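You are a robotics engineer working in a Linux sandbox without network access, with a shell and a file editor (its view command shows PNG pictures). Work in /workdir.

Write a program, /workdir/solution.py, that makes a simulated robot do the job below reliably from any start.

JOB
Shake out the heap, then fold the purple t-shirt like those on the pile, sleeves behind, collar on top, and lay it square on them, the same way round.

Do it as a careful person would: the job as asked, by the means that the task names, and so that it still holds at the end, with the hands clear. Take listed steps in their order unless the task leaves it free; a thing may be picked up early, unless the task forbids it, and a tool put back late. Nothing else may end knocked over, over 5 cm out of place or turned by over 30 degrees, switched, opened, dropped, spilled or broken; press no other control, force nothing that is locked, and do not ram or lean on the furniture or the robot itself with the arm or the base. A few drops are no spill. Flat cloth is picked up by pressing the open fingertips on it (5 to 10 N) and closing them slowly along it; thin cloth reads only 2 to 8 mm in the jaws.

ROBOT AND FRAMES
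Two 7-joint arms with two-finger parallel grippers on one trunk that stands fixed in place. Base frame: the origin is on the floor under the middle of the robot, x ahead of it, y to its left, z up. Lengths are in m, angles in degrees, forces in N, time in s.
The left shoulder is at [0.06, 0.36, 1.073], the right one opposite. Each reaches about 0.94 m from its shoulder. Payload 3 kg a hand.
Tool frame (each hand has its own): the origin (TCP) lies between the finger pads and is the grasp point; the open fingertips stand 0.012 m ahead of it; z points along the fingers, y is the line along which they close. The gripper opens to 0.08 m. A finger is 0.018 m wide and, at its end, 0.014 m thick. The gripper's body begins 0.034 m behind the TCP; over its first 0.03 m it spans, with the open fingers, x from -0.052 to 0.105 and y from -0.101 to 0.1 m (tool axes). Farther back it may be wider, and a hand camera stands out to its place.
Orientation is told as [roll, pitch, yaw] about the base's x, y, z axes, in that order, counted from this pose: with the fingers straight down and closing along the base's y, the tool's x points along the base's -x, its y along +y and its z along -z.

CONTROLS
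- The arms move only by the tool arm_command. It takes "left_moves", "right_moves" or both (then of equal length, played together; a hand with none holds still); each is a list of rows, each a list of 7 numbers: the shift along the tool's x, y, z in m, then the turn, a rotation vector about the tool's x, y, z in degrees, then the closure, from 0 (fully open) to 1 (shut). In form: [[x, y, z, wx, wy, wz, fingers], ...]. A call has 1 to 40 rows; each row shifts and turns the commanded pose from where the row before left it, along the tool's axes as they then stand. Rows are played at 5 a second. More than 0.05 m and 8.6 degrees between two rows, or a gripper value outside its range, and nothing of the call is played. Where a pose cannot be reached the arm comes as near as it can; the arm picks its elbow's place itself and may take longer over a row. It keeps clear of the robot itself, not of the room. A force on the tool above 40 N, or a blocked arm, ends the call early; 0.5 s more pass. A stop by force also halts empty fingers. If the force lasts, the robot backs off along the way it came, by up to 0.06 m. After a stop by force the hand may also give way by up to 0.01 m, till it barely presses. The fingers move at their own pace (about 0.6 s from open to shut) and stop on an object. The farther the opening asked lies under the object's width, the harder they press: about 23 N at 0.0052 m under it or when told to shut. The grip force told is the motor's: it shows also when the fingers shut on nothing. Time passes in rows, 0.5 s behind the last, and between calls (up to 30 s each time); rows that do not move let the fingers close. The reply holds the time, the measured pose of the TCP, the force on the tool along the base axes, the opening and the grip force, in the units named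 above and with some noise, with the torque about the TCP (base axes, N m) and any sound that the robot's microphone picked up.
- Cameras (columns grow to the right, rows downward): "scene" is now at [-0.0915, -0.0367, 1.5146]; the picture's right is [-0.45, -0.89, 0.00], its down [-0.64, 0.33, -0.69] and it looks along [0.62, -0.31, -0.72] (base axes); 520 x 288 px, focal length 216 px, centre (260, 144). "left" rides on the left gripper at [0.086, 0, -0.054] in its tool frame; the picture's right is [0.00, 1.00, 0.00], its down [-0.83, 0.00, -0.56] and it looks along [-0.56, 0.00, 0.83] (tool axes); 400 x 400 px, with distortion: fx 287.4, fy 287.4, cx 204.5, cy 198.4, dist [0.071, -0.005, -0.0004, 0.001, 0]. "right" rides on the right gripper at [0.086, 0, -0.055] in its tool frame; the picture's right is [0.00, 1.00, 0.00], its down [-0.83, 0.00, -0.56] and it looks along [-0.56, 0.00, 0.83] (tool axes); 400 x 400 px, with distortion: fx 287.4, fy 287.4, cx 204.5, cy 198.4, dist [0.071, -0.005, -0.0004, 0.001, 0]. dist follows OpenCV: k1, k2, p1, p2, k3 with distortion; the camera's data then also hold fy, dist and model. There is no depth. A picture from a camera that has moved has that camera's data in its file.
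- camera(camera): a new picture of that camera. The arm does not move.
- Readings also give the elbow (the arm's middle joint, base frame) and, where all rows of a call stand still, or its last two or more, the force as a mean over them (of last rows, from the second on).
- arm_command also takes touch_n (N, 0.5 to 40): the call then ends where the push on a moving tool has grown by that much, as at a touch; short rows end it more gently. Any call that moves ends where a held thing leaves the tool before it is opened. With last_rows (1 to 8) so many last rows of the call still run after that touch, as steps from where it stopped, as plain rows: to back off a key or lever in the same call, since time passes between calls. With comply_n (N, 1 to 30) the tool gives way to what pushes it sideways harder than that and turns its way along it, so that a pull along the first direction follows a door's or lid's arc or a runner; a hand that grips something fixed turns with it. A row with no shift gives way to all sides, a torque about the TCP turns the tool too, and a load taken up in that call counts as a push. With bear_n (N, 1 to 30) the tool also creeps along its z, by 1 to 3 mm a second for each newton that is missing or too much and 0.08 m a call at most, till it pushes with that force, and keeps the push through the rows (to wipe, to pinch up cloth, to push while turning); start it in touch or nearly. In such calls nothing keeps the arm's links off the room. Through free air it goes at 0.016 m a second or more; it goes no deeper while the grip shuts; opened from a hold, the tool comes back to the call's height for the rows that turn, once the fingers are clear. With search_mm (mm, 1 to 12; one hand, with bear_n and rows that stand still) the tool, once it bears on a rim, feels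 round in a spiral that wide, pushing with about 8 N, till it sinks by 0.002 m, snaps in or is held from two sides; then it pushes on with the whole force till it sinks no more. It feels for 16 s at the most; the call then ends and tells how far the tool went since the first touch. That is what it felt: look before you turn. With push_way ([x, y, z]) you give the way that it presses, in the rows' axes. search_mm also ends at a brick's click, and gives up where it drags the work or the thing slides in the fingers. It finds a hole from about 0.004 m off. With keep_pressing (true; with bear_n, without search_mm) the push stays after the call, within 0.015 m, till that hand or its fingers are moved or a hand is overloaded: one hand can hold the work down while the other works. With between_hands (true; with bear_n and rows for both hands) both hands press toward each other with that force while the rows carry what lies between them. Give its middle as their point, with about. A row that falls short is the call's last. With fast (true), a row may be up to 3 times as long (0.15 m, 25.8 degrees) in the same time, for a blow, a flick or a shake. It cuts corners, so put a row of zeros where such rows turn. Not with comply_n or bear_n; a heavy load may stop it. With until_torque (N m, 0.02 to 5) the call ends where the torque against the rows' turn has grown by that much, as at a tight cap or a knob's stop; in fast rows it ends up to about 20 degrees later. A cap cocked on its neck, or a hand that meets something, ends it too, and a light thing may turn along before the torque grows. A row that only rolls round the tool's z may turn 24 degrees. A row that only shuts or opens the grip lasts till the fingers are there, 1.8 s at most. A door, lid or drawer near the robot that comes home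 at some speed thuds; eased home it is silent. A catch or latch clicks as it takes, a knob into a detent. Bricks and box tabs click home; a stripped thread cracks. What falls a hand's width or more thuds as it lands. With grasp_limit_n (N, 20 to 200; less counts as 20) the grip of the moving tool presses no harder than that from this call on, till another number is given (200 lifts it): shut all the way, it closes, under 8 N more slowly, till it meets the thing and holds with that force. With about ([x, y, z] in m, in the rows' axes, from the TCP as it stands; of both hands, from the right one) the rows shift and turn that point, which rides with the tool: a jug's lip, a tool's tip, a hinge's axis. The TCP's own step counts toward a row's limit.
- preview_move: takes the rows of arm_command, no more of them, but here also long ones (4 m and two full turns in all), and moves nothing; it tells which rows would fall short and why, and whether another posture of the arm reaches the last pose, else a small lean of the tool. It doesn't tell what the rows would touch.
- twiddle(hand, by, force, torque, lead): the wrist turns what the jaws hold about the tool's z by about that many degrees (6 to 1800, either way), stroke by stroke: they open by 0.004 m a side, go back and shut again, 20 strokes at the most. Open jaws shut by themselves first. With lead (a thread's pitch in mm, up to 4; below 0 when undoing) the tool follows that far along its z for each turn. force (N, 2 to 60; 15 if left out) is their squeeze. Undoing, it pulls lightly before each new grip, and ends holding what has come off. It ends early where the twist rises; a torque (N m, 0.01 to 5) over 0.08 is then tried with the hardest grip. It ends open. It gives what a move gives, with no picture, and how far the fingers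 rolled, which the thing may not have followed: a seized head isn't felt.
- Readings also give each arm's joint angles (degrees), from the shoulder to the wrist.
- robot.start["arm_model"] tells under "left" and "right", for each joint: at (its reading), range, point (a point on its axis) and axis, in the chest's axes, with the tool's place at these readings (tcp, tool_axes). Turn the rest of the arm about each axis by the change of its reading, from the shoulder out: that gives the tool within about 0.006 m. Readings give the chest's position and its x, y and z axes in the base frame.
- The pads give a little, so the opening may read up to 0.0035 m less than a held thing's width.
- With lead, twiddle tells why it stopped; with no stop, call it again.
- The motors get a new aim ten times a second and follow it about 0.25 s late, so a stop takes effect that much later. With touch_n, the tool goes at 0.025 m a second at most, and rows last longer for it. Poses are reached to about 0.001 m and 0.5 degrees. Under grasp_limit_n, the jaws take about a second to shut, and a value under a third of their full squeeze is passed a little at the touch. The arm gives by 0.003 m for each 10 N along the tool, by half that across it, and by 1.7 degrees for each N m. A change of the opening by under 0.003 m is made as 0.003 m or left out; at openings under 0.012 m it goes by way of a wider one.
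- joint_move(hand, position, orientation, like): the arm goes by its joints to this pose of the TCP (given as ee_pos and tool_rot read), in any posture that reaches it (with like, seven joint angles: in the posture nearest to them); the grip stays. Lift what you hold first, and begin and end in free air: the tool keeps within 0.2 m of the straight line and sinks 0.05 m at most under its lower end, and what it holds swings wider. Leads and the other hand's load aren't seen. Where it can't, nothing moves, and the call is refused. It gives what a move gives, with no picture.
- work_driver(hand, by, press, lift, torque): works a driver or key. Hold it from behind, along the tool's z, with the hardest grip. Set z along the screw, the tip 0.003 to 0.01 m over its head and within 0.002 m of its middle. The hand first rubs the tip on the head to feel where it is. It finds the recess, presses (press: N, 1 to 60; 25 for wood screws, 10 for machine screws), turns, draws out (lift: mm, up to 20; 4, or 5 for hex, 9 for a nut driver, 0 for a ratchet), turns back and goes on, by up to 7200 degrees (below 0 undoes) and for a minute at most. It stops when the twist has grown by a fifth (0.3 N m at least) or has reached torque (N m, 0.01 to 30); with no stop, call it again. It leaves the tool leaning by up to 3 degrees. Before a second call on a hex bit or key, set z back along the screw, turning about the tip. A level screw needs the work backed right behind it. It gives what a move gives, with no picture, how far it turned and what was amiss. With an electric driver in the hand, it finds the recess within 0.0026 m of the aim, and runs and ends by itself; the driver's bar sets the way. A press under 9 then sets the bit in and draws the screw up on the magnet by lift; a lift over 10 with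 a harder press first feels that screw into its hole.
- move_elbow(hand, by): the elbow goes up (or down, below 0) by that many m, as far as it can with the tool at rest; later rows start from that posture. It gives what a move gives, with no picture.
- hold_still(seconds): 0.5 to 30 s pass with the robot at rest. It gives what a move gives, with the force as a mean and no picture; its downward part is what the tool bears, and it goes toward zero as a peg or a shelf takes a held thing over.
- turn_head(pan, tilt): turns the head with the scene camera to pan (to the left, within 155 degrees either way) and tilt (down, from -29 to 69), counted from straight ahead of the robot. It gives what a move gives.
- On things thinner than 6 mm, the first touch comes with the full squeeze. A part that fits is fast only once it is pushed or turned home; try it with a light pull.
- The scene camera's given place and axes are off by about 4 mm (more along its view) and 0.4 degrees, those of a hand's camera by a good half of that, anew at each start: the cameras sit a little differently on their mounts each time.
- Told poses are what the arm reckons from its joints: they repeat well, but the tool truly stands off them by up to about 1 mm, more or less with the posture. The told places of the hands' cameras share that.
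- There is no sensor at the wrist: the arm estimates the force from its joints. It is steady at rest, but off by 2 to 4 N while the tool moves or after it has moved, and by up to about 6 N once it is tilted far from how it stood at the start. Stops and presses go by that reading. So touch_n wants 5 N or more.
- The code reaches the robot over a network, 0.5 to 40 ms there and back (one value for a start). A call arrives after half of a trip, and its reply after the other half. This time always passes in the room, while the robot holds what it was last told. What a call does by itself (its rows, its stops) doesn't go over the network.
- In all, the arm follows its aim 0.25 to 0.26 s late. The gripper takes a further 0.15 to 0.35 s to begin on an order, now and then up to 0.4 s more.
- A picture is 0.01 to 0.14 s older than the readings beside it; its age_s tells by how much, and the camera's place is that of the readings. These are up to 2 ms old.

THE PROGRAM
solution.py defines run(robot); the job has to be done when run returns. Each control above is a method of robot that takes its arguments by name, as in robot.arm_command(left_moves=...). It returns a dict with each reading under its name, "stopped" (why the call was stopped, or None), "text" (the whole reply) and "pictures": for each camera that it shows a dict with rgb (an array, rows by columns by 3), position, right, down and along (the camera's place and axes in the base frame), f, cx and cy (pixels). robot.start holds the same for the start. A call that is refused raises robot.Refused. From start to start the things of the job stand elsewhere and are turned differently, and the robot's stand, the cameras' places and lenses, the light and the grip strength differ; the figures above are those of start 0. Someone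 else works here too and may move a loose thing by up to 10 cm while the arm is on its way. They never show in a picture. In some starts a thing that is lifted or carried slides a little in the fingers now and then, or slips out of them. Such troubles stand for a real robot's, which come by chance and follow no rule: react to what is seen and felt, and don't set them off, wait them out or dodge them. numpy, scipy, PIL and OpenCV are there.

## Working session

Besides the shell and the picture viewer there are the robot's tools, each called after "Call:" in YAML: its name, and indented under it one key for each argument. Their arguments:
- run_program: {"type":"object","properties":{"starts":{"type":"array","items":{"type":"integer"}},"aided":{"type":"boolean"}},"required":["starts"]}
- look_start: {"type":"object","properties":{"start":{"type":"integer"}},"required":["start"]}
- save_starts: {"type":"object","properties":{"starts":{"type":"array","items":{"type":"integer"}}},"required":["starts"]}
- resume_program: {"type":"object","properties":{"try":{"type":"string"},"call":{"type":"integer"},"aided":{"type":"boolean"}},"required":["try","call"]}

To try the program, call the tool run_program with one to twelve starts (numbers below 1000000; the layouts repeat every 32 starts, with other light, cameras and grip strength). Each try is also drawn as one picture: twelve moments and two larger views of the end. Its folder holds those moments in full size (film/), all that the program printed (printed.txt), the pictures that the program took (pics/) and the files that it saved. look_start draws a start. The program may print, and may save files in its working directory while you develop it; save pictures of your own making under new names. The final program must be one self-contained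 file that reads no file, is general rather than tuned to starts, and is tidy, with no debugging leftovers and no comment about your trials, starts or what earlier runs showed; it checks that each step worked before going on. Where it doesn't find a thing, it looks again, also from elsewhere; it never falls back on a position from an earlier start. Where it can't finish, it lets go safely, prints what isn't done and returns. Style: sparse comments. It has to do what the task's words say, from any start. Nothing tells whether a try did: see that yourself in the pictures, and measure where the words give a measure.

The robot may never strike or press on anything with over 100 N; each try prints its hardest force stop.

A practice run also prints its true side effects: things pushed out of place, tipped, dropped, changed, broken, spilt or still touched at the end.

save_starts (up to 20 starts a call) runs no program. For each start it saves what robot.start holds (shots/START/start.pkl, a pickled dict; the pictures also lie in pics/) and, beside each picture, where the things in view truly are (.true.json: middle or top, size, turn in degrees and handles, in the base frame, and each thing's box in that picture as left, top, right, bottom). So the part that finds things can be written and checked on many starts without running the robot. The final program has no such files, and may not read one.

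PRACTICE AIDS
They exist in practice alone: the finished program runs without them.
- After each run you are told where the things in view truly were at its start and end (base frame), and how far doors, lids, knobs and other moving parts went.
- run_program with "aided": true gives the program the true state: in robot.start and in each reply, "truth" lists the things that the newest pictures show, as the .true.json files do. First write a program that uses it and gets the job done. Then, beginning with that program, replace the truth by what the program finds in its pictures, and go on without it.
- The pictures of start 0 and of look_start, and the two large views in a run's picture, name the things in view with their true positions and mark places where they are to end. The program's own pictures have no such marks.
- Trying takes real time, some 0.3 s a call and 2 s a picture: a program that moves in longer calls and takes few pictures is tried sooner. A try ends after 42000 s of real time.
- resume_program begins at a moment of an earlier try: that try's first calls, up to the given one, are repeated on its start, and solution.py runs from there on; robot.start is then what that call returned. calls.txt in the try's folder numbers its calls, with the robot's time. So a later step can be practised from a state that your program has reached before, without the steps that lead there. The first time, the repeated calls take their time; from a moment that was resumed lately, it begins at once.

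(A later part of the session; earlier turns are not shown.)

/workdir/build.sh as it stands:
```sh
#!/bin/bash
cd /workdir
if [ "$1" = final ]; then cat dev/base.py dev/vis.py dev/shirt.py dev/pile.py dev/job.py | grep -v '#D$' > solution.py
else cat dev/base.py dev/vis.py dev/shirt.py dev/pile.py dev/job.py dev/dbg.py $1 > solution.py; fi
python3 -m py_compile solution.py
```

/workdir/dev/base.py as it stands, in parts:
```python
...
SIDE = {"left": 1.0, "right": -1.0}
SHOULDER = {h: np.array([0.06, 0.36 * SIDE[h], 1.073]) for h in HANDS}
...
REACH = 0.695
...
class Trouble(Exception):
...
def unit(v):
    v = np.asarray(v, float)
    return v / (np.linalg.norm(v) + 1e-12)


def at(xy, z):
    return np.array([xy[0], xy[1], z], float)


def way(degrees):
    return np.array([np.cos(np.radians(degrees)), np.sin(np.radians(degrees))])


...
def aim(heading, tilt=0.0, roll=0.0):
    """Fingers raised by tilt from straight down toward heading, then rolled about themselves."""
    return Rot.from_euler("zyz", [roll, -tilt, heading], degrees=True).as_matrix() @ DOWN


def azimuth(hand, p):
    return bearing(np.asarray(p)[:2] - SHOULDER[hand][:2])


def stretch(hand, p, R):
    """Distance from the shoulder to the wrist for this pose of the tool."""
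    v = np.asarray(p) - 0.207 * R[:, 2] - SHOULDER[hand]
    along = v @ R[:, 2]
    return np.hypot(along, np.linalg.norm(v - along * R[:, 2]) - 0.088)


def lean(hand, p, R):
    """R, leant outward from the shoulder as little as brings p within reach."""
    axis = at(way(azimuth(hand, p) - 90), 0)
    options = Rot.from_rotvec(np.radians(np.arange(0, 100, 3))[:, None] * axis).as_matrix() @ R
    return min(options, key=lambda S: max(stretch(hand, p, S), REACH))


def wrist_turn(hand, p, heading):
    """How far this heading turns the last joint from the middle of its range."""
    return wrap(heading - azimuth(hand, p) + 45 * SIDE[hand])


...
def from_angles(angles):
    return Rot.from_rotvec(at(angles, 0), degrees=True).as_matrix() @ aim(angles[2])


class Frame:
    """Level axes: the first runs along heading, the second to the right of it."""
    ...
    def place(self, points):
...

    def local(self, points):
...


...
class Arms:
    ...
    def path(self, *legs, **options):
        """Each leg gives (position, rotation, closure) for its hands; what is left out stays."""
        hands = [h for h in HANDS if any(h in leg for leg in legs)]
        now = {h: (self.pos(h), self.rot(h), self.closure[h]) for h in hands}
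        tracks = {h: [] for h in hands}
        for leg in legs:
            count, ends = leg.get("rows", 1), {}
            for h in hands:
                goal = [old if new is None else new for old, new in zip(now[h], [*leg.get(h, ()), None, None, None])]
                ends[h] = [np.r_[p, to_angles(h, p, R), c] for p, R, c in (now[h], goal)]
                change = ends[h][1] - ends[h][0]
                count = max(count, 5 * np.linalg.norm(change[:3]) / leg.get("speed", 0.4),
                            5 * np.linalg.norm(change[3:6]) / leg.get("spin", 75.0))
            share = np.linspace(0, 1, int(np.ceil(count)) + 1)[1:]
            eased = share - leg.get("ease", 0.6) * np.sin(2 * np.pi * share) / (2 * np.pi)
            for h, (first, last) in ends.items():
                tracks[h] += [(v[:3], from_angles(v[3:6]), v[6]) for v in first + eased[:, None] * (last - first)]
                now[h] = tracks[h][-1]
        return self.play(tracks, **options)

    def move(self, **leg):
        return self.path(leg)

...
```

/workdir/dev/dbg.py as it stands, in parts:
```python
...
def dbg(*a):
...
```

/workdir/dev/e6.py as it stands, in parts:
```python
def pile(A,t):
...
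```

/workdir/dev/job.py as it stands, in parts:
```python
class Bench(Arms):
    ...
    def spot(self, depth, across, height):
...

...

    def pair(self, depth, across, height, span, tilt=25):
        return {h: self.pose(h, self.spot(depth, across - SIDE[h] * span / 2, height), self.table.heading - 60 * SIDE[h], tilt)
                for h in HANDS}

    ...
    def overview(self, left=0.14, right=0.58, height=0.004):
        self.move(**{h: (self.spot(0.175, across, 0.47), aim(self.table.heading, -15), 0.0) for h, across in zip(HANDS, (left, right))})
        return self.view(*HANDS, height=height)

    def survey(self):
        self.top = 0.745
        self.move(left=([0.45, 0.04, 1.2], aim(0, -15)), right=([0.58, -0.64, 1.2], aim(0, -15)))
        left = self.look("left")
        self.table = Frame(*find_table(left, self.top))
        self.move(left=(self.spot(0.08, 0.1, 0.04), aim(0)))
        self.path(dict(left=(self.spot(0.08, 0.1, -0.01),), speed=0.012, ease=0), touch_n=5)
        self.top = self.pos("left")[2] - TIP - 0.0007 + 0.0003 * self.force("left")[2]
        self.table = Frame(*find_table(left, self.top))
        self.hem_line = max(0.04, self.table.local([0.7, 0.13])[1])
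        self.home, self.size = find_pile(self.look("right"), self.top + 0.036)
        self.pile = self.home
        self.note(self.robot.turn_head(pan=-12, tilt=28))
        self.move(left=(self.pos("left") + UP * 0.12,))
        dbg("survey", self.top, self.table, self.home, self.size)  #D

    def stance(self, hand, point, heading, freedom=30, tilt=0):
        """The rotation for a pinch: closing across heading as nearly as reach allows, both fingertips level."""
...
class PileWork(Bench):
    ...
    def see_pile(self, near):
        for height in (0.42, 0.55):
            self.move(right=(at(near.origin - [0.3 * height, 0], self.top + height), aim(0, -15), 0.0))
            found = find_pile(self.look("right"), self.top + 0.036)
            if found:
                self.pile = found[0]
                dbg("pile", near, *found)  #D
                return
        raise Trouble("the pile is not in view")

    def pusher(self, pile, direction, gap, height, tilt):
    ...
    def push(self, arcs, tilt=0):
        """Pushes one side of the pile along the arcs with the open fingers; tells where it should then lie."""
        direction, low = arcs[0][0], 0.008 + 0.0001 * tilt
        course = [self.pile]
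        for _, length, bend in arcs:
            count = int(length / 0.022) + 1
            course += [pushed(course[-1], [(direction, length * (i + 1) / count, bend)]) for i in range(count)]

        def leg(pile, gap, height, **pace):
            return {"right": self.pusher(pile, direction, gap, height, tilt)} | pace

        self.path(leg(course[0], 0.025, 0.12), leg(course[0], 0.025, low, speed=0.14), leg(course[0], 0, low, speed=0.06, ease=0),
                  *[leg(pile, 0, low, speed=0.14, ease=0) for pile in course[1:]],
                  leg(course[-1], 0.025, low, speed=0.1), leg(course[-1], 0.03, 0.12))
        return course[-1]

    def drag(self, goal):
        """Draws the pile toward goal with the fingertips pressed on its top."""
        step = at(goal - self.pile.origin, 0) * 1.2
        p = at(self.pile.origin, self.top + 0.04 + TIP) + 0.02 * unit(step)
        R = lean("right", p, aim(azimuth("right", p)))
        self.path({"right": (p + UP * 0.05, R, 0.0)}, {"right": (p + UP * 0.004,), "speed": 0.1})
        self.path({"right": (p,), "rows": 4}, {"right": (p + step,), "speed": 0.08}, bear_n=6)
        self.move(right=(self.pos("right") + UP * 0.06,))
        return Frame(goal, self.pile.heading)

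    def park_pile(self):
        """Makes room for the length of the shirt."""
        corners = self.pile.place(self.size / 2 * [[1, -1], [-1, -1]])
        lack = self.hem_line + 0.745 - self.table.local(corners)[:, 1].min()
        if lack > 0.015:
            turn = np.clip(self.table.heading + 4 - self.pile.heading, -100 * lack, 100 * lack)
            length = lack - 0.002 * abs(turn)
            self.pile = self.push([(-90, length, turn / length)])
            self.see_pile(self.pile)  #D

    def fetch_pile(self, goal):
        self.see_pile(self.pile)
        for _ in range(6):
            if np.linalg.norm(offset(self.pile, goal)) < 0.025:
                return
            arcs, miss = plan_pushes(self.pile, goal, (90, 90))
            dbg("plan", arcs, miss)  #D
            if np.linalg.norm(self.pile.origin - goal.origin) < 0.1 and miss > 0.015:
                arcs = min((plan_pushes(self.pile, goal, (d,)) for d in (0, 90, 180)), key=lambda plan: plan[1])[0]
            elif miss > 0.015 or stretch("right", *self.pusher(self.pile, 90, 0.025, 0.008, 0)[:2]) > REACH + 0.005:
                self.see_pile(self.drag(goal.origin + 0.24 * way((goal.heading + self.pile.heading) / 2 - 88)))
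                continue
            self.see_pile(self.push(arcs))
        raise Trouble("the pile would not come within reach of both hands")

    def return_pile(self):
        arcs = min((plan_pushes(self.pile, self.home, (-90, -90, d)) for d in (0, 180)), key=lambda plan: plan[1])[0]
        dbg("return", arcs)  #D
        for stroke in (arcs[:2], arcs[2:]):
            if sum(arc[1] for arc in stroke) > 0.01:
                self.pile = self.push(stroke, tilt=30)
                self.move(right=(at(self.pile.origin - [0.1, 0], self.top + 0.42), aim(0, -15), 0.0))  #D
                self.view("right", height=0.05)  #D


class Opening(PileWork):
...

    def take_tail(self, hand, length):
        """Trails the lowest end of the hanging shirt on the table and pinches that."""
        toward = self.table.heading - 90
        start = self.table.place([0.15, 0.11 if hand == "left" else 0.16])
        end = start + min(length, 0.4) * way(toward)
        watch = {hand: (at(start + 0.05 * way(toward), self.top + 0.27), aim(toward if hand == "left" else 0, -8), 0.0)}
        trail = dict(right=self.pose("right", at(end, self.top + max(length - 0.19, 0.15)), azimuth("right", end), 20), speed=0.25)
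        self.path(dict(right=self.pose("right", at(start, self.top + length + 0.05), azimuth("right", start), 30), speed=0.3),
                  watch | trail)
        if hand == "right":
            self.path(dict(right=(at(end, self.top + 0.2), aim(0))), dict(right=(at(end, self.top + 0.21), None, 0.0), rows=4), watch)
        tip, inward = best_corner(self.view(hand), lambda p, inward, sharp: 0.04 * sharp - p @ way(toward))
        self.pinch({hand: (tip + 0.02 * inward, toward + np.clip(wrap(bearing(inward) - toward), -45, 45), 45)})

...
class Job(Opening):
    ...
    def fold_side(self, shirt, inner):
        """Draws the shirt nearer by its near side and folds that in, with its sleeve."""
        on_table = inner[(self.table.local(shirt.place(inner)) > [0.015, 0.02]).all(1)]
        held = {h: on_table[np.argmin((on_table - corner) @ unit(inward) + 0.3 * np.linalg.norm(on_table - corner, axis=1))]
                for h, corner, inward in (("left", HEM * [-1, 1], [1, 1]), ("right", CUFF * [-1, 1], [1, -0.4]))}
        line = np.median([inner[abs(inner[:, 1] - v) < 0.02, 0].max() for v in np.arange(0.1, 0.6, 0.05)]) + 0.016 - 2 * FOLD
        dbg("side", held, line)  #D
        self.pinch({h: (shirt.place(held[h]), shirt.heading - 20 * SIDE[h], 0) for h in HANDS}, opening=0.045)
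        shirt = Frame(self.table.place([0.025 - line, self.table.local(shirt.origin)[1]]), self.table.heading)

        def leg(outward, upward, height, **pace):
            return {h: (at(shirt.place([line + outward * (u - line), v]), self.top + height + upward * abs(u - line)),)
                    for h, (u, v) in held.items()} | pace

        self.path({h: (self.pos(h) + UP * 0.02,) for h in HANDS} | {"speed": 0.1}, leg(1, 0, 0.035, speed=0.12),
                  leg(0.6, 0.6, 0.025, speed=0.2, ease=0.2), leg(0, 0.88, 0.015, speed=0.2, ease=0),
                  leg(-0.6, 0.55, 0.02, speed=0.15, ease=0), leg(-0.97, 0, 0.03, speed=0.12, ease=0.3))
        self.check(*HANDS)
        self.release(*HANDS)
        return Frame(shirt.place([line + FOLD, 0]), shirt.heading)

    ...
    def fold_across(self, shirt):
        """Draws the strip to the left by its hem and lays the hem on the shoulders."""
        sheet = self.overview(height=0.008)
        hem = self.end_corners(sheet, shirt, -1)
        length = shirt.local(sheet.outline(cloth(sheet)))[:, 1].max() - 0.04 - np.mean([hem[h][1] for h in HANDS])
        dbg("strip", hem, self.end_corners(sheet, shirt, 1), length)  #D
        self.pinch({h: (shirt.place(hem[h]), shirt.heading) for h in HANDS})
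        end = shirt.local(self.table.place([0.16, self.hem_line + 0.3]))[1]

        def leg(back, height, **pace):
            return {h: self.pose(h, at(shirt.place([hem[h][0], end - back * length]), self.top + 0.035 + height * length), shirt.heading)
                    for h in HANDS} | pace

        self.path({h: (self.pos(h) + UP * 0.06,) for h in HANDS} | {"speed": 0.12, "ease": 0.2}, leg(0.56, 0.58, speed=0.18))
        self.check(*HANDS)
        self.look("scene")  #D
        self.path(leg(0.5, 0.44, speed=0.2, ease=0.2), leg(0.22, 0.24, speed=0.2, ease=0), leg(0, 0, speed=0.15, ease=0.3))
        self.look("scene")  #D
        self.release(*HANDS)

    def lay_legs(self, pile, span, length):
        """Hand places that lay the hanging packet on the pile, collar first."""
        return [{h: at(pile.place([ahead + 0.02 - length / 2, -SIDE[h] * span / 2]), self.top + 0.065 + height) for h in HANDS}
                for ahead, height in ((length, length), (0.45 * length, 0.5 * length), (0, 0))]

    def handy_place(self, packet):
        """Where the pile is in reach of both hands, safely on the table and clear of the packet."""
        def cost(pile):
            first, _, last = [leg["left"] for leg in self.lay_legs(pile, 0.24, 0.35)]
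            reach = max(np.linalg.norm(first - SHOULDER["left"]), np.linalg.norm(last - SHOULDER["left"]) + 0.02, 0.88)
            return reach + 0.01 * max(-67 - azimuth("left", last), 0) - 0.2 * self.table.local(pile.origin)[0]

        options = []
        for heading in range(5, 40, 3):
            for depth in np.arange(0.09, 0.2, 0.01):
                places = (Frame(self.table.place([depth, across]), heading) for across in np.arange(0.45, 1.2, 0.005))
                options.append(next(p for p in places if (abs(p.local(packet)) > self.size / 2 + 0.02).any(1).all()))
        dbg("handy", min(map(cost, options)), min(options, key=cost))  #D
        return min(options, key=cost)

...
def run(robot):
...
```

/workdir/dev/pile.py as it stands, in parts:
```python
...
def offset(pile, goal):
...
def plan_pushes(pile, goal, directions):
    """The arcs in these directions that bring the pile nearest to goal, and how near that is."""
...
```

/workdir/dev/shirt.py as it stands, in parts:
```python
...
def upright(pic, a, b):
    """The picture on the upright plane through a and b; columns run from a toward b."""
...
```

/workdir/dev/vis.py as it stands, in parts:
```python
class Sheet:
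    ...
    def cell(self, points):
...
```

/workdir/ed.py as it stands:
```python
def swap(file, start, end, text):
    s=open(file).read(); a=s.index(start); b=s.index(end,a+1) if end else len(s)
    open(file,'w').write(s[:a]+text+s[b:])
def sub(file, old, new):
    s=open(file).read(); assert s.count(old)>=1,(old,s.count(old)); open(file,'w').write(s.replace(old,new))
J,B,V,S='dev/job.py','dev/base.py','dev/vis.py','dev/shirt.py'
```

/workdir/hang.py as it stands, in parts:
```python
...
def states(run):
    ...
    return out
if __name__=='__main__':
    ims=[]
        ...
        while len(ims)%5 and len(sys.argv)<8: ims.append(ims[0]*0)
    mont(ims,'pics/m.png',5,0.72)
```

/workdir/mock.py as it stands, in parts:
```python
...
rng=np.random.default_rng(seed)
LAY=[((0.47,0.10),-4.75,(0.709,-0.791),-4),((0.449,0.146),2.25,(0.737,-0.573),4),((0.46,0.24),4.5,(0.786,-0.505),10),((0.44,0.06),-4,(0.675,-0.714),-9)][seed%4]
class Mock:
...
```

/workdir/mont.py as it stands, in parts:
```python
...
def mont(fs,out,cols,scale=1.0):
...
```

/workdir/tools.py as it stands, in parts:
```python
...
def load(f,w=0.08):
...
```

```bash
cd /workdir && python3 - <<'E'
from ed import *
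swap(B,'def stretch(','def wrist_turn','''def stretch(hand, p, R):
    """Distance from the shoulder to the wrist for this pose of the tool."""
    v = np.asarray(p) - 0.207 * R[..., 2] - SHOULDER[hand]
    along = np.sum(v * R[..., 2], -1)
    return np.hypot(along, np.sqrt(abs(np.sum(v * v, -1) - along ** 2)) - 0.088)


def lean(hand, p, R, reach=REACH):
    """R, leant outward from the shoulder as little as brings p within reach."""
    if stretch(hand, p, R) <= reach:
        return R
    axis = at(way(azimuth(hand, p) - 90), 0)
    options = Rot.from_rotvec(np.radians(np.arange(100))[:, None] * axis).as_matrix() @ R
    return options[np.argmin(np.maximum(stretch(hand, p, options), reach))]


''')
sub(B,'''tracks[h] += [(v[:3], from_angles(v[3:6]), v[6]) for v in first + eased[:, None] * (last - first)]''',
'''tracks[h] += [(v[:3], lean(h, v[:3], from_angles(v[3:6]), REACH + 0.012), v[6])
                              for v in first + eased[:, None] * (last - first)]''')
sub(J,'''(self.spot(0.175, across, 0.47), aim(self.table.heading, -15), 0.0)''','''(self.spot(0.1, across, 0.45), aim(self.table.heading, -8), 0.0)''')
sub(J,'''            self.move(right=(at(near.origin - [0.3 * height, 0], self.top + height), aim(0, -15), 0.0))''',
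'''            heading = azimuth("right", near.origin)
            self.move(right=(at(near.origin - 0.33 * height * way(heading), self.top + height), aim(heading, -8), 0.0))''')
sub(J,'for height in (0.42, 0.55):','for height in (0.38, 0.52):')
sub(J,'''+ 0.02 * unit(step)
        R = lean("right", p, aim(azimuth("right", p)))''','''+ 0.04 * unit(step)
        R = self.stance("right", p, azimuth("right", p))''')
sub(J,'self.hem_line + 0.745','self.hem_line + 0.735')
sub(J,'max(0.04, self.table.local([0.7, 0.13])[1])','max(0.035, self.table.local([0.7, 0.12])[1])')
swap(J,'    def fetch_pile','    def return_pile','''    def fetch_pile(self, goal):
        def too_far(pile):
            return stretch("right", *self.pusher(pile, 90, 0.025, 0.008, 0)[:2]) - REACH - 0.012

        self.see_pile(self.pile)
        for _ in range(6):
            if np.linalg.norm(offset(self.pile, goal)) < 0.02:
                return
            arcs, miss = plan_pushes(self.pile, goal, (90, 90))
            dbg("plan", arcs, miss)  #D
            if np.linalg.norm(self.pile.origin - goal.origin) < 0.1 and miss > 0.012:
                arcs = min((plan_pushes(self.pile, goal, (d,)) for d in (0, 90, 180)), key=lambda plan: plan[1])[0]
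            elif miss > 0.012 or too_far(self.pile) > 0:
                back = way((goal.heading + self.pile.heading) / 2 - 88)
                starts = [Frame(goal.origin + run * back, self.pile.heading) for run in np.arange(0.26, 0.1, -0.01)]
                self.see_pile(self.drag(min(starts, key=lambda pile: max(too_far(pile), -0.02)).origin))
                continue
            self.see_pile(self.push(arcs))
        raise Trouble("the pile would not come within reach of both hands")

''')
sub(J,'''on_table = inner[(self.table.local(shirt.place(inner)) > [0.015, 0.02]).all(1)]''','''on_table = inner[(self.table.local(shirt.place(inner)) > [0.015, 0.02]).all(1) & (inner[:, 0] > -0.3)]''')
sub(J,'''Frame(self.table.place([0.025 - line, self.table.local(shirt.origin)[1]]), self.table.heading)''','''Frame(self.table.place([0.01 - line, self.table.local(shirt.origin)[1]]), self.table.heading + 3)''')
sub(J,'''self.top + height + upward * abs(u - line)),)
                    for h, (u, v) in held.items()} | pace''','''self.top + height + upward * abs(u - line)),
                        aim(shirt.heading - 20 * SIDE[h], -15 * outward)) for h, (u, v) in held.items()} | pace''')
sub(J,'self.hem_line + 0.3]','self.hem_line + 0.27]')
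sub(J,'''self.size / 2 + 0.02).any(1).all()''','''self.size / 2 + 0.008).any(1).all()''')
sub(J,'for ahead, height in ((length, length), (0.45 * length, 0.5 * length), (0, 0))','for ahead, height in ((length - 0.02, length - 0.02), (0.42 * length, 0.47 * length), (0, 0))')
E
./build.sh && sed -i 's/((0.44,0.06),-4/((0.44,0.09),-4/' mock.py && sed -i "s/grep -v 'spread\\\\|survey\\\\|length'/grep 'packet\\\\|handy\\\\|plan'/" mk.sh && cat mk.sh && time bash mk.sh 0 1
```

```text
cd /workdir; for s in "$@"; do python3 mock.py $s > /tmp/m$s 2>&1 & done; wait; for s in "$@"; do echo == $s; tail -n 25 /tmp/m$s; grep -h '^#' mock/$s/trace.txt | grep 'packet\|handy\|plan' | cut -c1-150; done
== 0
119 ['right PALM']
122 ['right PALM']
end 184.29999999999788 Frame([0.7054,-0.7863],-4.0) ((0.709, -0.791), -4) [-0.3296,-0.4912] [0.0453,-0.1506]
# packet {left:[-0.0974,0.0367],right:[0.1827,0.0361]} {left:[-0.0948,0.3187],right:[0.1511,0.3092]} 0.3253
# handy 0.9225 Frame([0.5914,-0.5147],23.0)
# plan [[90,0.1987,160],[90,0.1441,-55.68]] 0.006
# plan [[90,0.1581,160],[90,0.049,-30.14]] 0.0048
# plan [[90,0.1407,160],[90,0.0448,25.86]] 0.0044
== 1
137 ['right PALM']
140 ['right PALM']
end 211.19999999999635 Frame([0.7328,-0.5679],4.0) ((0.737, -0.573), 4) [-0.2909,-0.3736] [-0.0023,-0.1343]
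# packet {left:[-0.115,0.0087],right:[0.1997,0.0155]} {left:[-0.1212,0.2953],right:[0.2016,0.3009]} 0.3308
# handy 0.8732 Frame([0.5638,-0.4422],20.0)
# plan [[90,0.2444,160],[90,0.1339,-160]] 0.0207
# plan [[90,0.1452,130.4],[90,0.1145,-44.33]] 0.0046
# plan [[90,0.1365,93.86],[90,0.1072,8.749]] 0.004
real	1m3.401s
user	1m57.419s
sys	0m0.917s
```

```bash
cd /workdir && python3 - <<'E'
from ed import *
sub(J,'tilt=30)','tilt=25)')
sub(J,'0.008 + 0.0001 * tilt','0.008 + 0.00016 * tilt')
E
./build.sh
```

```text
(no output)
```

Call:
run_program:
  starts: [0,1,2,4,5,8]
  aided: true

```text
start 0: the program ran to its end; ended at 195 s after 118 calls; force stops 0; side effects: club tee is still touched; picture: runs/012_start0/film.png
truly, at the start (base frame, m): purple t-shirt middle [0.658, -0.323, 0.787], its own corners (two of the hem, then the upper outer ends) [[0.717, -0.422, 0.746], [0.702, -0.36, 0.745], [0.769, -0.252, 0.755], [0.734, -0.335, 0.745]], the middle of its top edge [0.642, -0.247, 0.767], 13% lying open
truly, at the end (base frame, m): purple t-shirt middle [0.743, -0.283, 0.77], its own corners (two of the hem, then the upper outer ends) [[0.794, 0.047, 0.746], [0.897, 0.025, 0.857], [0.731, -0.443, 0.751], [0.407, -0.35, 0.709]], the middle of its top edge [0.688, -0.566, 0.747], 58% lying open; folded yellow t-shirt middle [0.719, -0.822, 0.773], turned -91.0 degrees; folded teal t-shirt middle [0.725, -0.82, 0.753], turned -93.0 degrees; sign base middle [1.107, -0.646, 0.771], turned -95.0 degrees; press base middle [1.107, -0.646, 0.911], turned -95.0 degrees; teal bulb middle [1.096, -0.414, 0.774], turned -95.0 degrees; flower press board middle [1.147, -0.65, 0.878], turned -95.0 degrees; letter sign board middle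 [1.162, -0.651, 0.754], turned -95.0 degrees; glue bottle middle [1.218, -0.013, 0.806], turned -83.0 degrees; poppy card middle [1.161, -0.475, 0.89], turned -5.0 degrees; pin tin middle [1.231, -0.104, 0.764], turned -103.0 degrees; violet card middle [1.168, -0.39, 0.89], turned -5.0 degrees; learning keyboard middle [1.04, 0.388, 0.745], turned 175.0 degrees; high G sharp key middle [0.875, 0.439, 0.759], turned to -0.0 degrees (shut 0.0, open 5.0); high A sharp key middle [0.854, 0.44, 0.759], turned to -0.0 degrees (shut 0.0, open 5.0); floral quilt middle [1.144, -0.717, 0.52], its own corners [[0.5, 0.067, 0.286], [0.391, -1.377, 0.306], [1.785, -1.498, 0.294], [1.888, -0.06, 0.283]], 72% lying open
truly, parts that move: high A sharp key turns from 0 (shut) to 5 (open) degrees: -0 at the start, -0 to -0 on the way, -0 at the end; high G sharp key turns from 0 (shut) to 5 (open) degrees: -0 at the start, -0 to -0 on the way, -0 at the end; top C key turns from 0 (shut) to 5 (open) degrees: -0 at the start, -0 to -0 on the way, -0 at the end; high B key turns from 0 (shut) to 5 (open) degrees: -0 at the start, -0 to -0 on the way, -0 at the end; high E key turns from 0 (shut) to 5 (open) degrees: -0 at the start, -0 to -0 on the way, -0 at the end; middle B key turns from 0 (shut) to 5 (open) degrees: -0 at the start, -0 to -0 on the way, -0 at the end
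again: stopped in row 17 (left hand): the arm was blocked; the commanded pose is now the measured one
not done: stopped in row 17 (left hand): the arm was blocked; the commanded pose is now the measured one

start 1: the program ran to its end; ended at 208 s after 134 calls; force stops 0; side effects: tee pile was pushed out of place; club tee is still touched; picture: runs/012_start1/film.png
truly, at the start (base frame, m): purple t-shirt middle [0.673, -0.25, 0.784], its own corners (two of the hem, then the upper outer ends) [[0.539, -0.204, 0.744], [0.674, -0.232, 0.744], [0.586, -0.325, 0.745], [0.605, -0.171, 0.743]], the middle of its top edge [0.812, -0.262, 0.751], 13% lying open; folded yellow t-shirt middle [0.715, -0.555, 0.772], turned -89.0 degrees; folded teal t-shirt middle [0.72, -0.561, 0.752], turned -92.0 degrees
truly, at the end (base frame, m): purple t-shirt middle [0.561, -0.196, 1.339], its own corners (two of the hem, then the upper outer ends) [[0.679, -0.037, 1.182], [0.558, 0.21, 1.477], [0.541, -0.208, 1.159], [0.573, -0.48, 1.175]], the middle of its top edge [0.541, -0.486, 1.401], 15% lying open
again: the shirt did not open out
again: the shirt did not open out
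not done: the shirt did not open out

start 2: the program ran to its end; ended at 205 s after 118 calls; force stops 0; side effects: tee pile was pushed out of place; picture: runs/012_start2/film.png
truly, at the start (base frame, m): purple t-shirt middle [0.673, -0.313, 0.793], its own corners (two of the hem, then the upper outer ends) [[0.789, -0.321, 0.751], [0.729, -0.298, 0.751], [0.678, -0.182, 0.76], [0.727, -0.258, 0.751]], the middle of its top edge [0.602, -0.284, 0.773], 13% lying open; folded yellow t-shirt middle [0.682, -0.672, 0.779], turned -81.0 degrees; folded teal t-shirt middle [0.686, -0.673, 0.759], turned -84.0 degrees
truly, at the end (base frame, m): purple t-shirt middle [0.62, -0.277, 0.758], its own corners (two of the hem, then the upper outer ends) [[0.512, 0.072, 0.771], [0.66, -0.005, 0.776], [0.556, -0.466, 0.757], [0.581, -0.469, 0.785]], the middle of its top edge [0.606, -0.577, 0.752], 47% lying open
truly, parts that move: high A sharp key turns from 0 (shut) to 5 (open) degrees: -0 at the start, -0 to -0 on the way, -0 at the end; high G sharp key turns from 0 (shut) to 5 (open) degrees: -0 at the start, -0 to -0 on the way, -0 at the end; high F sharp key turns from 0 (shut) to 5 (open) degrees: -0 at the start, -0 to -0 on the way, -0 at the end; top C key turns from 0 (shut) to 5 (open) degrees: -0 at the start, -0 to -0 on the way, -0 at the end; high B key turns from 0 (shut) to 5 (open) degrees: -0 at the start, -0 to -0 on the way, -0 at the end; high F key turns from 0 (shut) to 5 (open) degrees: -0 at the start, -0 to -0 on the way, -0 at the end; high E key turns from 0 (shut) to 5 (open) degrees: -0 at the start, -0 to -0 on the way, -0 at the end; middle B key turns from 0 (shut) to 5 (open) degrees: -0 at the start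, -0 to -0 on the way, -0 at the end
not done: the left hand fell short

start 4: the program ran to its end; ended at 169 s after 104 calls; force stops 0; side effects: tee pile was pushed out of place; picture: runs/012_start4/film.png
truly, at the start (base frame, m): purple t-shirt middle [0.689, -0.244, 0.783], its own corners (two of the hem, then the upper outer ends) [[0.548, -0.233, 0.744], [0.686, -0.227, 0.743], [0.623, -0.339, 0.745], [0.604, -0.184, 0.743]], the middle of its top edge [0.827, -0.222, 0.751], 13% lying open
truly, at the end (base frame, m): purple t-shirt middle [0.724, -0.279, 0.751], its own corners (two of the hem, then the upper outer ends) [[0.736, 0.085, 0.747], [0.527, -0.003, 0.744], [0.714, -0.505, 0.743], [0.63, -0.398, 0.765]], the middle of its top edge [0.95, -0.536, 0.761], 66% lying open
truly, parts that move: high A sharp key turns from 0 (shut) to 5 (open) degrees: -0 at the start, -0 to -0 on the way, -0 at the end; high G sharp key turns from 0 (shut) to 5 (open) degrees: -0 at the start, -0 to -0 on the way, -0 at the end; high F sharp key turns from 0 (shut) to 5 (open) degrees: -0 at the start, -0 to -0 on the way, -0 at the end
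again: the shirt would not lie flat
not done: the shirt would not lie flat

start 5: the program ran to its end; ended at 175 s after 101 calls; force stops 0; side effects: tee pile was pushed out of place; picture: runs/012_start5/film.png
truly, at the start (base frame, m): purple t-shirt middle [0.66, -0.269, 0.793], its own corners (two of the hem, then the upper outer ends) [[0.519, -0.258, 0.753], [0.657, -0.251, 0.753], [0.594, -0.363, 0.754], [0.575, -0.209, 0.753]], the middle of its top edge [0.798, -0.246, 0.761], 13% lying open; folded yellow t-shirt middle [0.746, -0.645, 0.781], turned -93.0 degrees; folded teal t-shirt middle [0.751, -0.655, 0.761], turned -96.0 degrees
truly, at the end (base frame, m): purple t-shirt middle [0.704, -0.26, 0.758], its own corners (two of the hem, then the upper outer ends) [[0.865, 0.084, 0.755], [0.608, -0.148, 0.765], [0.406, -0.421, 0.694], [0.718, -0.386, 0.759]], the middle of its top edge [0.721, -0.547, 0.753], 60% lying open
truly, parts that move: high A sharp key turns from 0 (shut) to 5 (open) degrees: -0 at the start, -0 to -0 on the way, -0 at the end; high G sharp key turns from 0 (shut) to 5 (open) degrees: -0 at the start, -0 to -0 on the way, -0 at the end; high F sharp key turns from 0 (shut) to 5 (open) degrees: -0 at the start, -0 to -0 on the way, -0 at the end; top C key turns from 0 (shut) to 5 (open) degrees: -0 at the start, -0 to -0 on the way, -0 at the end; high B key turns from 0 (shut) to 5 (open) degrees: -0 at the start, -0 to -0 on the way, -0 at the end; high A key turns from 0 (shut) to 5 (open) degrees: -0 at the start, -0 to -0 on the way, -0 at the end; high F key turns from 0 (shut) to 5 (open) degrees: -0 at the start, -0 to -0 on the way, -0 at the end; high E key turns from 0 (shut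) to 5 (open) degrees: -0 at the start, -0 to -0 on the way, -0 at the end
again: the shirt did not open out
again: the shirt lies crumpled
not done: the shirt lies crumpled

start 8: the program ran to its end; ended at 206 s after 134 calls; force stops 0; side effects: tee pile was pushed out of place; club tee is still touched; picture: runs/012_start8/film.png
truly, at the start (base frame, m): purple t-shirt middle [0.667, -0.241, 0.793], its own corners (two of the hem, then the upper outer ends) [[0.799, -0.295, 0.754], [0.665, -0.259, 0.754], [0.758, -0.171, 0.755], [0.73, -0.324, 0.753]], the middle of its top edge [0.529, -0.221, 0.761], 13% lying open
truly, at the end (base frame, m): purple t-shirt middle [0.557, -0.167, 1.327], its own corners (two of the hem, then the upper outer ends) [[0.513, 0.196, 1.463], [0.53, -0.047, 1.197], [0.557, -0.537, 1.485], [0.592, -0.034, 1.053]], the middle of its top edge [0.576, -0.376, 1.161], 14% lying open
truly, parts that move: high A sharp key turns from 0 (shut) to 5 (open) degrees: -0 at the start, -0 to -0 on the way, -0 at the end; high G sharp key turns from 0 (shut) to 5 (open) degrees: -0 at the start, -0 to -0 on the way, -0 at the end; high F sharp key turns from 0 (shut) to 5 (open) degrees: -0 at the start, -0 to -0 on the way, -0 at the end; top C key turns from 0 (shut) to 5 (open) degrees: -0 at the start, -0 to -0 on the way, -0 at the end; high B key turns from 0 (shut) to 5 (open) degrees: -0 at the start, -0 to -0 on the way, -0 at the end; high F key turns from 0 (shut) to 5 (open) degrees: -0 at the start, -0 to -0 on the way, -0 at the end; high E key turns from 0 (shut) to 5 (open) degrees: -0 at the start, -0 to -0 on the way, -0 at the end; middle B key turns from 0 (shut) to 5 (open) degrees: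 -0 at the start, -0 to -0 on the way, -0 at the end
again: the shirt did not open out
again: the shirt did not open out
not done: the shirt did not open out
```

```bash
cd /workdir && cat > story.py <<'E'
from hang import *
def story(run,lo=0,hi=999,skip=('take_tail','pick_up','see_pile','shake','survey')):
    S=states(run); ims=[]
    for s,n in zip(S,S[1:]+[{'where':''}]):
        if not lo<=s['call']<=hi or any(k in s['where'] for k in skip): continue
        f=run+'/v%03d.jpg'%s['call']; im=None
        if 'spread' in s['where'] and 'spread' not in n['where']:
            sh=upright(load(s['file']),s['l'],s['r']); im=np.clip(sh.rgb[:350,50:500,::-1]*1.5,0,255).astype(np.uint8).copy()
            if s['T'] is not None:
                for k,c in enumerate(sh.cell(s['T'])): cv2.putText(im,'HHCCN'[k],(int(c[1])-54,int(c[0])+5),0,0.7,(0,200,0),2)
        elif os.path.exists(f): im=cv2.imread(f)[80:430,130:580].copy()
        if im is not None:
            cv2.putText(im,run.split('start')[1]+' %d'%s['call'],(3,340),0,0.8,(0,0,255),2); ims.append(im)
    return ims
if __name__=='__main__':
    cols=int(sys.argv[1]); ims=[]
    for a in sys.argv[2:]:
        a=a.split(':'); ims+=story(glob.glob('runs/%s_*start%s'%tuple(a[0].split('_')))[0],*map(int,a[1:]))
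    mont(ims,'pics/m.png',cols,min(1.3,1800/450/cols))
E
python3 story.py 6 012_0 012_2 012_4; for s in 0 2 4; do echo == $s; grep '^#' runs/012_start$s/trace.txt | grep -v 'spread\|regrasp' | cut -c1-190; done
```

```text
== 0
# survey 0.744 Frame([0.4698,0.0994],-4.8) Frame([0.7098,-0.7917],-3.8) [0.3472,0.2784]
# pile Frame([0.7083,-0.8294],-0.8) Frame([0.711,-0.825],0.0) [0.346,0.274]
# length 0.454
# length 0.692
# length 0.742
# hold [0.24,0] [-0.2069,0.6253] 0.5323 True [right,-0.13,0.288,0,0]
# hold [0.2069,0.6253] [-0.1707,0.6467] 0.8615 False [right,0.064,0.638,0.3,0]
# hold [0.2,0] [-0.0981,0.6893] 0.8102 False [right,0.026,0.324,0,0]
# hold [0.2,0] [0.352,0.54] 0.8333 False [right,0.018,0.634,0,0]
# hold [0.24,0.0405] [-0.2251,0.6147] 0.8092 False [right,-0.176,0.364,-0.7,0.22]
== 2
# survey 0.7487 Frame([0.4569,0.1022],-2.5) Frame([0.6746,-0.6748],9.7) [0.3449,0.2737]
# pile Frame([0.69,-0.831],1.5) Frame([0.6941,-0.829],3.4) [0.341,0.2732]
# length 0.378
# length 0.754
# hold [0.2069,0.6253] [-0.24,0.0202] 0.7791 True [right,0.028,0.358,0,0]
# hold [0.332,0.5006] [-0.2613,0.5933] 0.8388 False [left,-0.242,0.47,-0.8,0]
# hold [0.24,0.0405] [-0.352,0.54] 0.7563 False [right,-0.152,0.45,-0.7,0.22]
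# flat Frame([0.7101,0.0561],1.5) Frame([0.7424,-0.0058],-1.7) 0.5 [0.157,0.1593,0.1607,0.1621,0.1657,0.1672,0.1678,0.1675,0.1671,0.1692,0.1698,0.115] 21
# flat Frame([0.7101,0.0561],1.5) Frame([0.7496,0.0898],-2.6) 0.5741 [0.1357,0.1346,0.1341,0.1364,0.1406,0.1448,0.1491,0.1533,0.1575,0.1638,0.166,0.1647] 1450
# flat Frame([0.7101,0.0561],1.5) Frame([0.749,0.0771],-0.1) 0.5926 [0.1271,0.1252,0.1292,0.1313,0.1314,0.1334,0.1375,0.1416,0.1437,0.1457,0.1478,0.1499] 0
# side {left:[-0.211,0.0174],right:[-0.2982,0.5515]} -0.1445
# strip {left:[-0.0765,0.0364],right:[0.1113,0.0521]} {left:[-0.0838,0.6444],right:[0.1243,0.6262]} 0.5922
== 4
# survey 0.7419 Frame([0.4486,0.1457],2.2) Frame([0.7371,-0.5731],3.8) [0.342,0.2715]
# pile Frame([0.7526,-0.7489],6.2) Frame([0.7561,-0.7415],7.9) [0.3385,0.2704]
# length 0.466
# length 0.736
# hold [0.24,0.0405] [-0.352,0.54] 0.8778 False [right,-0.166,0.426,-0.7,0.22]
# flat Frame([0.7048,0.1202],6.2) Frame([0.7514,0.0885],0.5) 0.6111 [0.1624,0.1636,0.1713,0.1768,0.1786,0.1802,0.1836,0.1854,0.1887,0.1962,0.2019,0.1717] 0
# flat Frame([0.7048,0.1202],6.2) Frame([0.618,0.1396],22.0) 0.3889 [0.2216,0.2218,0.2169,0.1988,0.1893,0.1776,0.1622,0.149,0.1339,0.1203,0.1105,0.0991] 792
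# flat Frame([0.7048,0.1202],6.2) Frame([0.6631,0.0566],28.8) 0.5185 [0.2193,0.2149,0.1905,0.1689,0.1526,0.1346,0.1183,0.102,0.0839,0.0649,0.0431,0.0305] 887
# flat Frame([0.7048,0.1202],6.2) Frame([0.6117,0.0447],30.7) 0.537 [0.255,0.2479,0.2207,0.202,0.1868,0.1661,0.1481,0.1302,0.1122,0.0878,0.0735,0.0528] 211
```

View /workdir/pics/m.png

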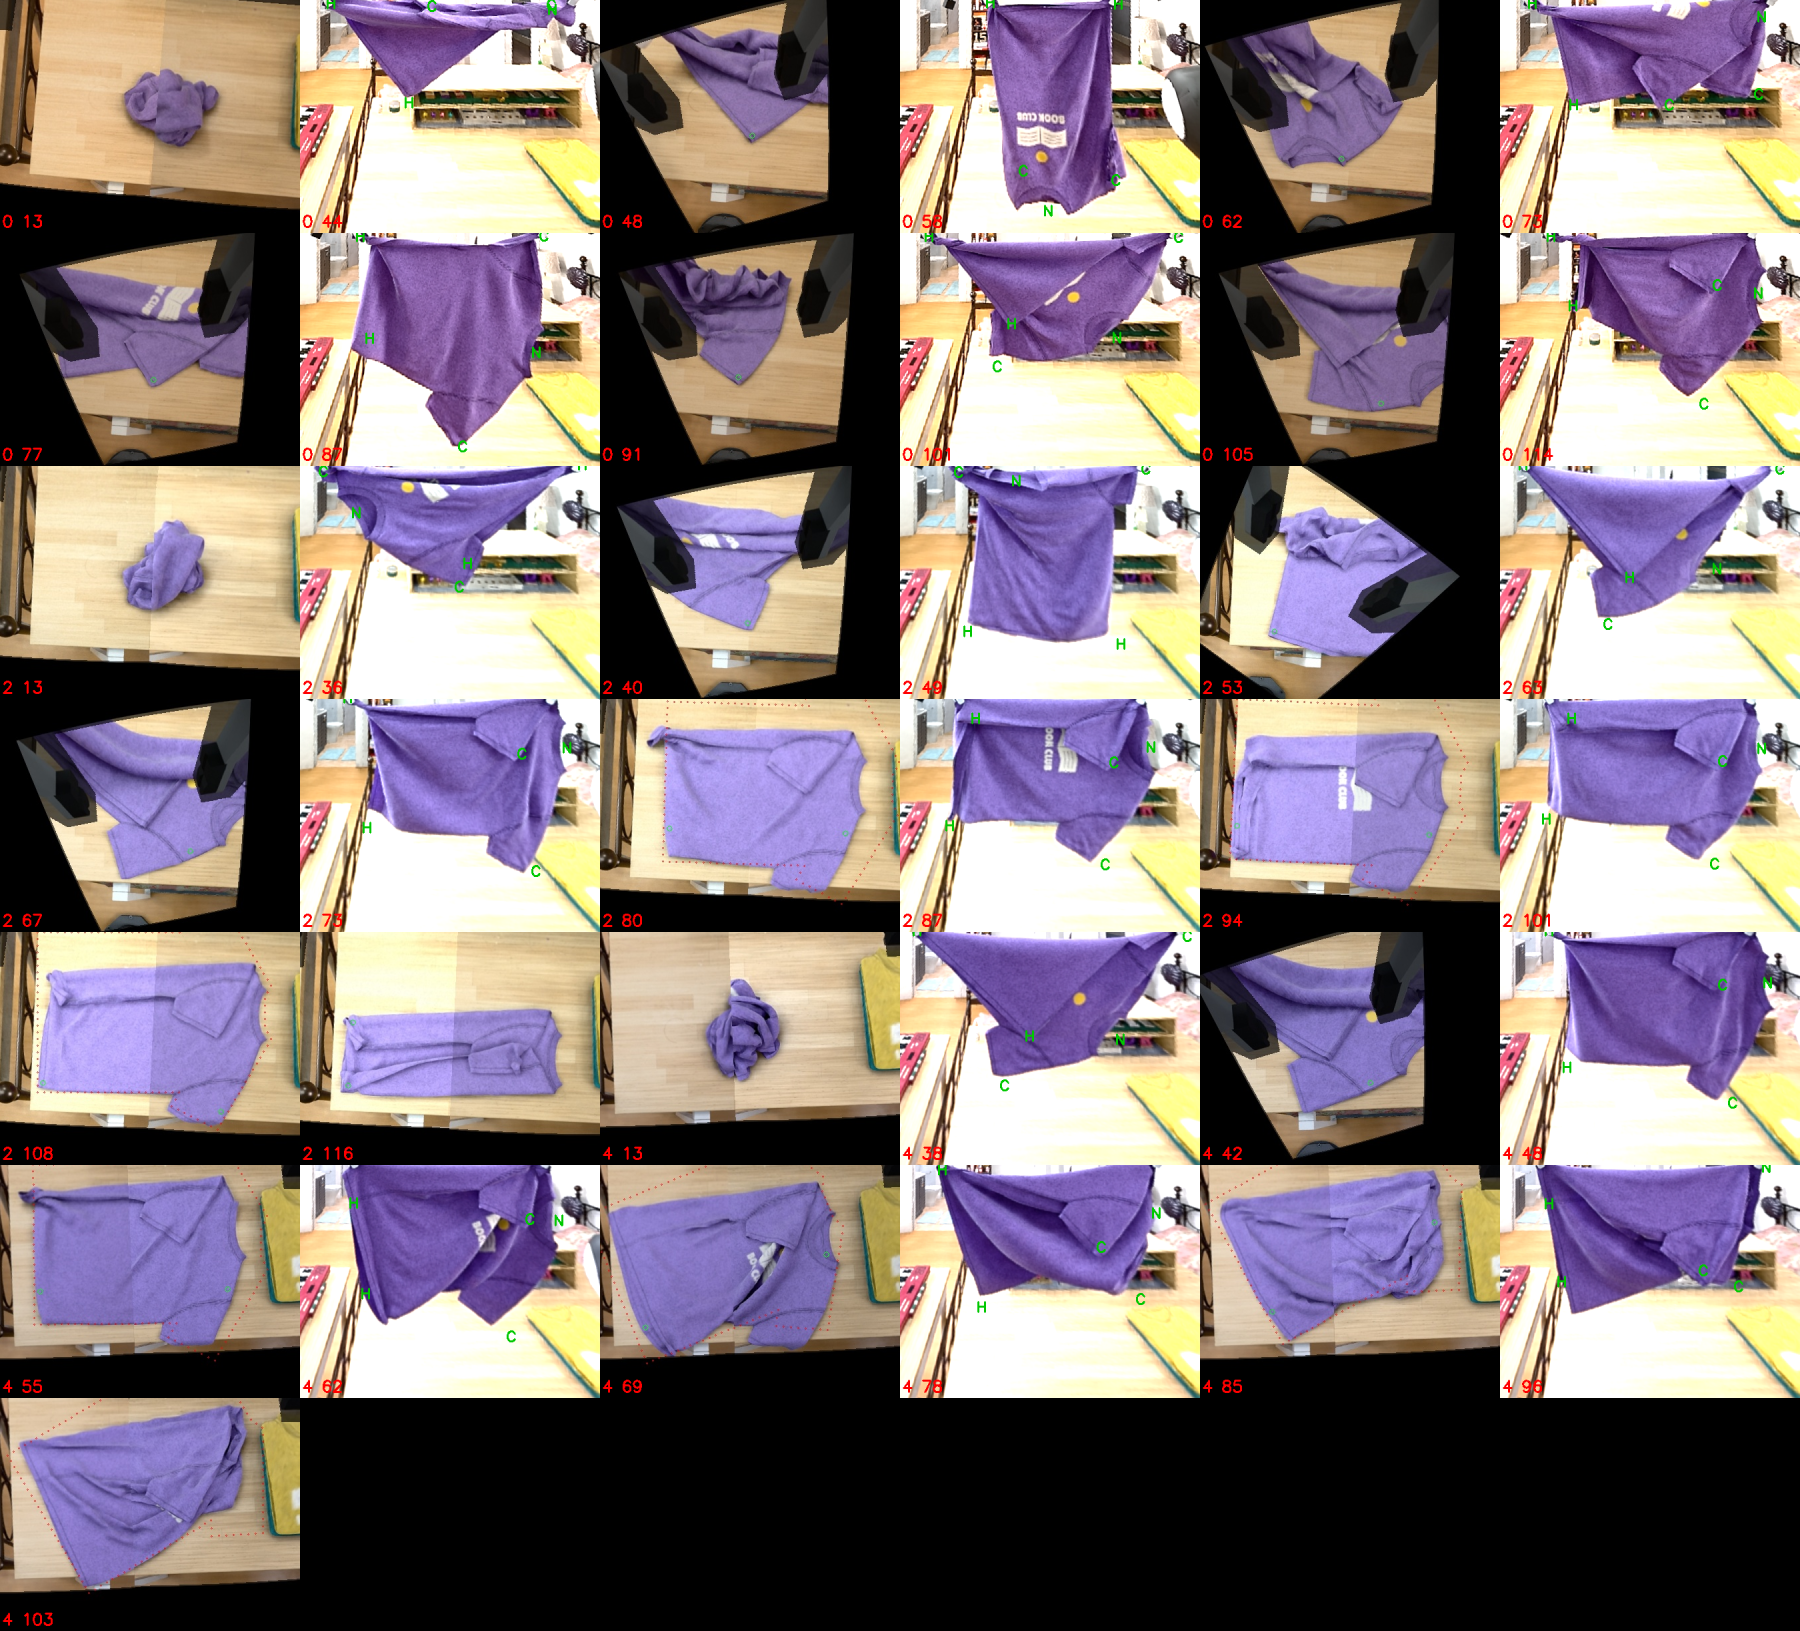

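```bash
cd /workdir && sed -i "s/if not lo<=s\['call'\]<=hi or any/if not max(lo,14)<=s['call']<=hi or any/" story.py && python3 story.py 7 012_1 012_5 012_8; for s in 1 5 8; do echo == $s; grep '^#' runs/012_start$s/trace.txt | grep -v 'spread\|regrasp\|survey\|pile' | cut -c1-120; done; tail -n 22 runs/012_start0/trace.txt | cut -c1-220; tail -n 8 runs/012_start2/trace.txt | cut -c1-300
```

```text
== 1
# length 0.428
# length 0.726
# hold [0.1888,0.636] [-0.2,0] 0.5231 True [right,-0.094,0.29,0,0]
# hold [0.1707,0.6467] [-0.2069,0.6253] 0.9194 False [right,0.016,0.638,0.3,0]
# hold [0.2,0] [-0.1888,0.636] 0.7762 True [right,0.016,0.336,0,0]
# length 0.724
# hold [0.22,0] [-0.08,0.7] 0.9509 False [right,-0.198,0.402,0,0]
# hold [0.2795,0.5827] [-0.1525,0.6573] 0.9301 False [right,0.08,0.632,0.3,0]
# hold [0.2,0] [-0.0981,0.6893] 0.8299 False [right,-0.152,0.334,0,0]
# hold [0.332,0.5006] [0.02,0.682] 0.8272 False [right,0.052,0.626,0.3,0]
# hold [0.24,0] [-0.2251,0.6147] 0.7669 True [right,0.014,0.33,0,0]
== 5
# length 0.426
# length 0.706
# length 0.84
# hold [0.2613,0.5933] [-0.24,0.0202] 0.9004 False [right,0.066,0.404,0.4,0]
# hold [0.2795,0.5827] [-0.352,0.54] 0.9027 False [left,-0.216,0.526,-0.8,0]
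# hold [0.24,0.0405] [-0.3339,0.5507] 0.7692 True [right,-0.14,0.424,0,0]
# length 0.818
# hold [0.24,0.0202] [-0.2069,0.6253] 0.803 False [right,-0.15,0.414,-0.7,0.22]
# flat Frame([0.7019,0.0965],1.5) Frame([0.7291,0.1391],-0.3) 0.3333 [0.1792,0.1895,0.1896,0.1818,0.17,0.1605,0.1607,0.1
== 8
# length 0.448
# length 0.736
# hold [0.1888,0.636] [-0.2,0] 0.5485 True [right,-0.092,0.302,0,0]
# hold [0.06,0.691] [-0.332,0.5006] 0.4962 True [right,0.106,0.498,0,0]
# length 0.782
# hold [0.2069,0.6253] [-0.24,0] 0.9061 False [right,0.09,0.366,0.4,0]
# hold [0.1707,0.6467] [0.22,0] 0.8699 False [right,-0.234,0.512,0,0]
# hold [0.1344,0.668] [-0.332,0.5006] 0.77 False [left,-0.18,0.52,-0.8,0]
# hold [0.3157,0.5613] [-0.24,0.0202] 0.7819 False [right,0.022,0.426,0.4,0]
# hold [0.2,0] [0.1888,0.636] 0.746 False [right,0.132,0.528,0,0]
112 186.9 look<spread<open_out ['scene']
    T [[0.574,0.012,1.257],[0.579,0.068,1.471],[0.515,-0.425,1.32],[0.587,-0.399,0.966]] [0.511,-0.544,1.301] 0.13
# spread 0.6068 0.016 2.931
113 188.2 spread<open_out<make_strip 
    l [0.5685,0.0818,1.483] [3,-29,-66] F [0.4,-4.6,-1.5] w 0.0049 14.4 q [5,6,20,58,14,93,-37]
    r [0.5173,-0.5365,1.483] [-4,-26,57] F [0.2,2.7,0.9] w 0.0046 3.5 q [94,-44,-57,56,-35,116,-44]
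114 188.2 look<spread<open_out ['scene']
    T [[0.571,0.01,1.261],[0.579,0.075,1.469],[0.514,-0.421,1.323],[0.585,-0.387,0.966]] [0.511,-0.542,1.298] 0.12
# spread 0.6218 0.012 3.629
115 190.8 lay_out<make_strip 
    l [0.3988,0.0355,0.983] [-0,0,-76] F [1.4,-3.4,-1.6] w 0.0049 14.2 q [15,-7,29,140,5,47,-36]
    r [0.3935,-0.5791,0.9846] [-0,0,74] F [1.2,2.5,0.3] w 0.0042 3.6 q [50,-82,-72,146,-71,93,-56]
116 190.8 look<lay_out<make_strip ['scene']
    T [[0.42,-0.006,0.739],[0.405,0.035,0.966],[0.371,-0.471,0.817],[0.395,-0.432,0.458]] [0.38,-0.593,0.796] 0.1
117 195.0 lay_out<make_strip stopped in row 17 (left hand): the arm was blocked; the commanded pose is now the measured one
    l [0.8786,0.0297,0.8593] [73,-35,-102] F [0.7,-2.1,-2.1] w 0.0049 14.5 q [29,85,-22,49,-0,-29,-31]
    r [0.8333,-0.5799,0.7959] [-11,-0,74] F [0.2,2.1,0] w 0.0042 2.9 q [130,-88,-108,58,-83,66,-66]
    ! left hand out of reach, approached as far as the arm can: row 17 (row 17: joint 2 at its end (1 is at the shoulder); short by 0.003 m and 4.0 degrees)
    ! the left forearm leant on something, up to 180 N
    ! stops so far: 1
118 195.0 look ['scene']
    T [[0.794,0.047,0.746],[0.897,0.025,0.857],[0.731,-0.443,0.751],[0.408,-0.35,0.709]] [0.688,-0.566,0.747] 0.58
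    T [[0.512,0.072,0.771],[0.66,-0.005,0.776],[0.556,-0.466,0.757],[0.581,-0.469,0.785]] [0.606,-0.577,0.752] 0.47
# strip {left:[-0.0765,0.0364],right:[0.1113,0.0521]} {left:[-0.0838,0.6444],right:[0.1243,0.6262]} 0.5922
117 205.0 pinch<fold_across 
    l [0.536,0.0139,0.9593] [0,3,-1] F [1.3,0.1,0.4] w 0.0609 0.1 q [30,16,6,115,-0,52,35]
    r [0.6731,-0.0983,0.9223] [0,2,-1] F [0.6,-0.7,1.1] w 0.0615 0.0 q [-16,42,48,96,-34,60,43]
    ! left hand out of reach, approached as far as the arm can: row 6 (row 6: the arm would meet the other arm; short by 0.038 m and 1.0 degrees)
118 205.0 look ['scene']
    T [[0.512,0.072,0.771],[0.66,-0.005,0.776],[0.556,-0.466,0.757],[0.581,-0.469,0.785]] [0.606,-0.577,0.752] 0.47
```

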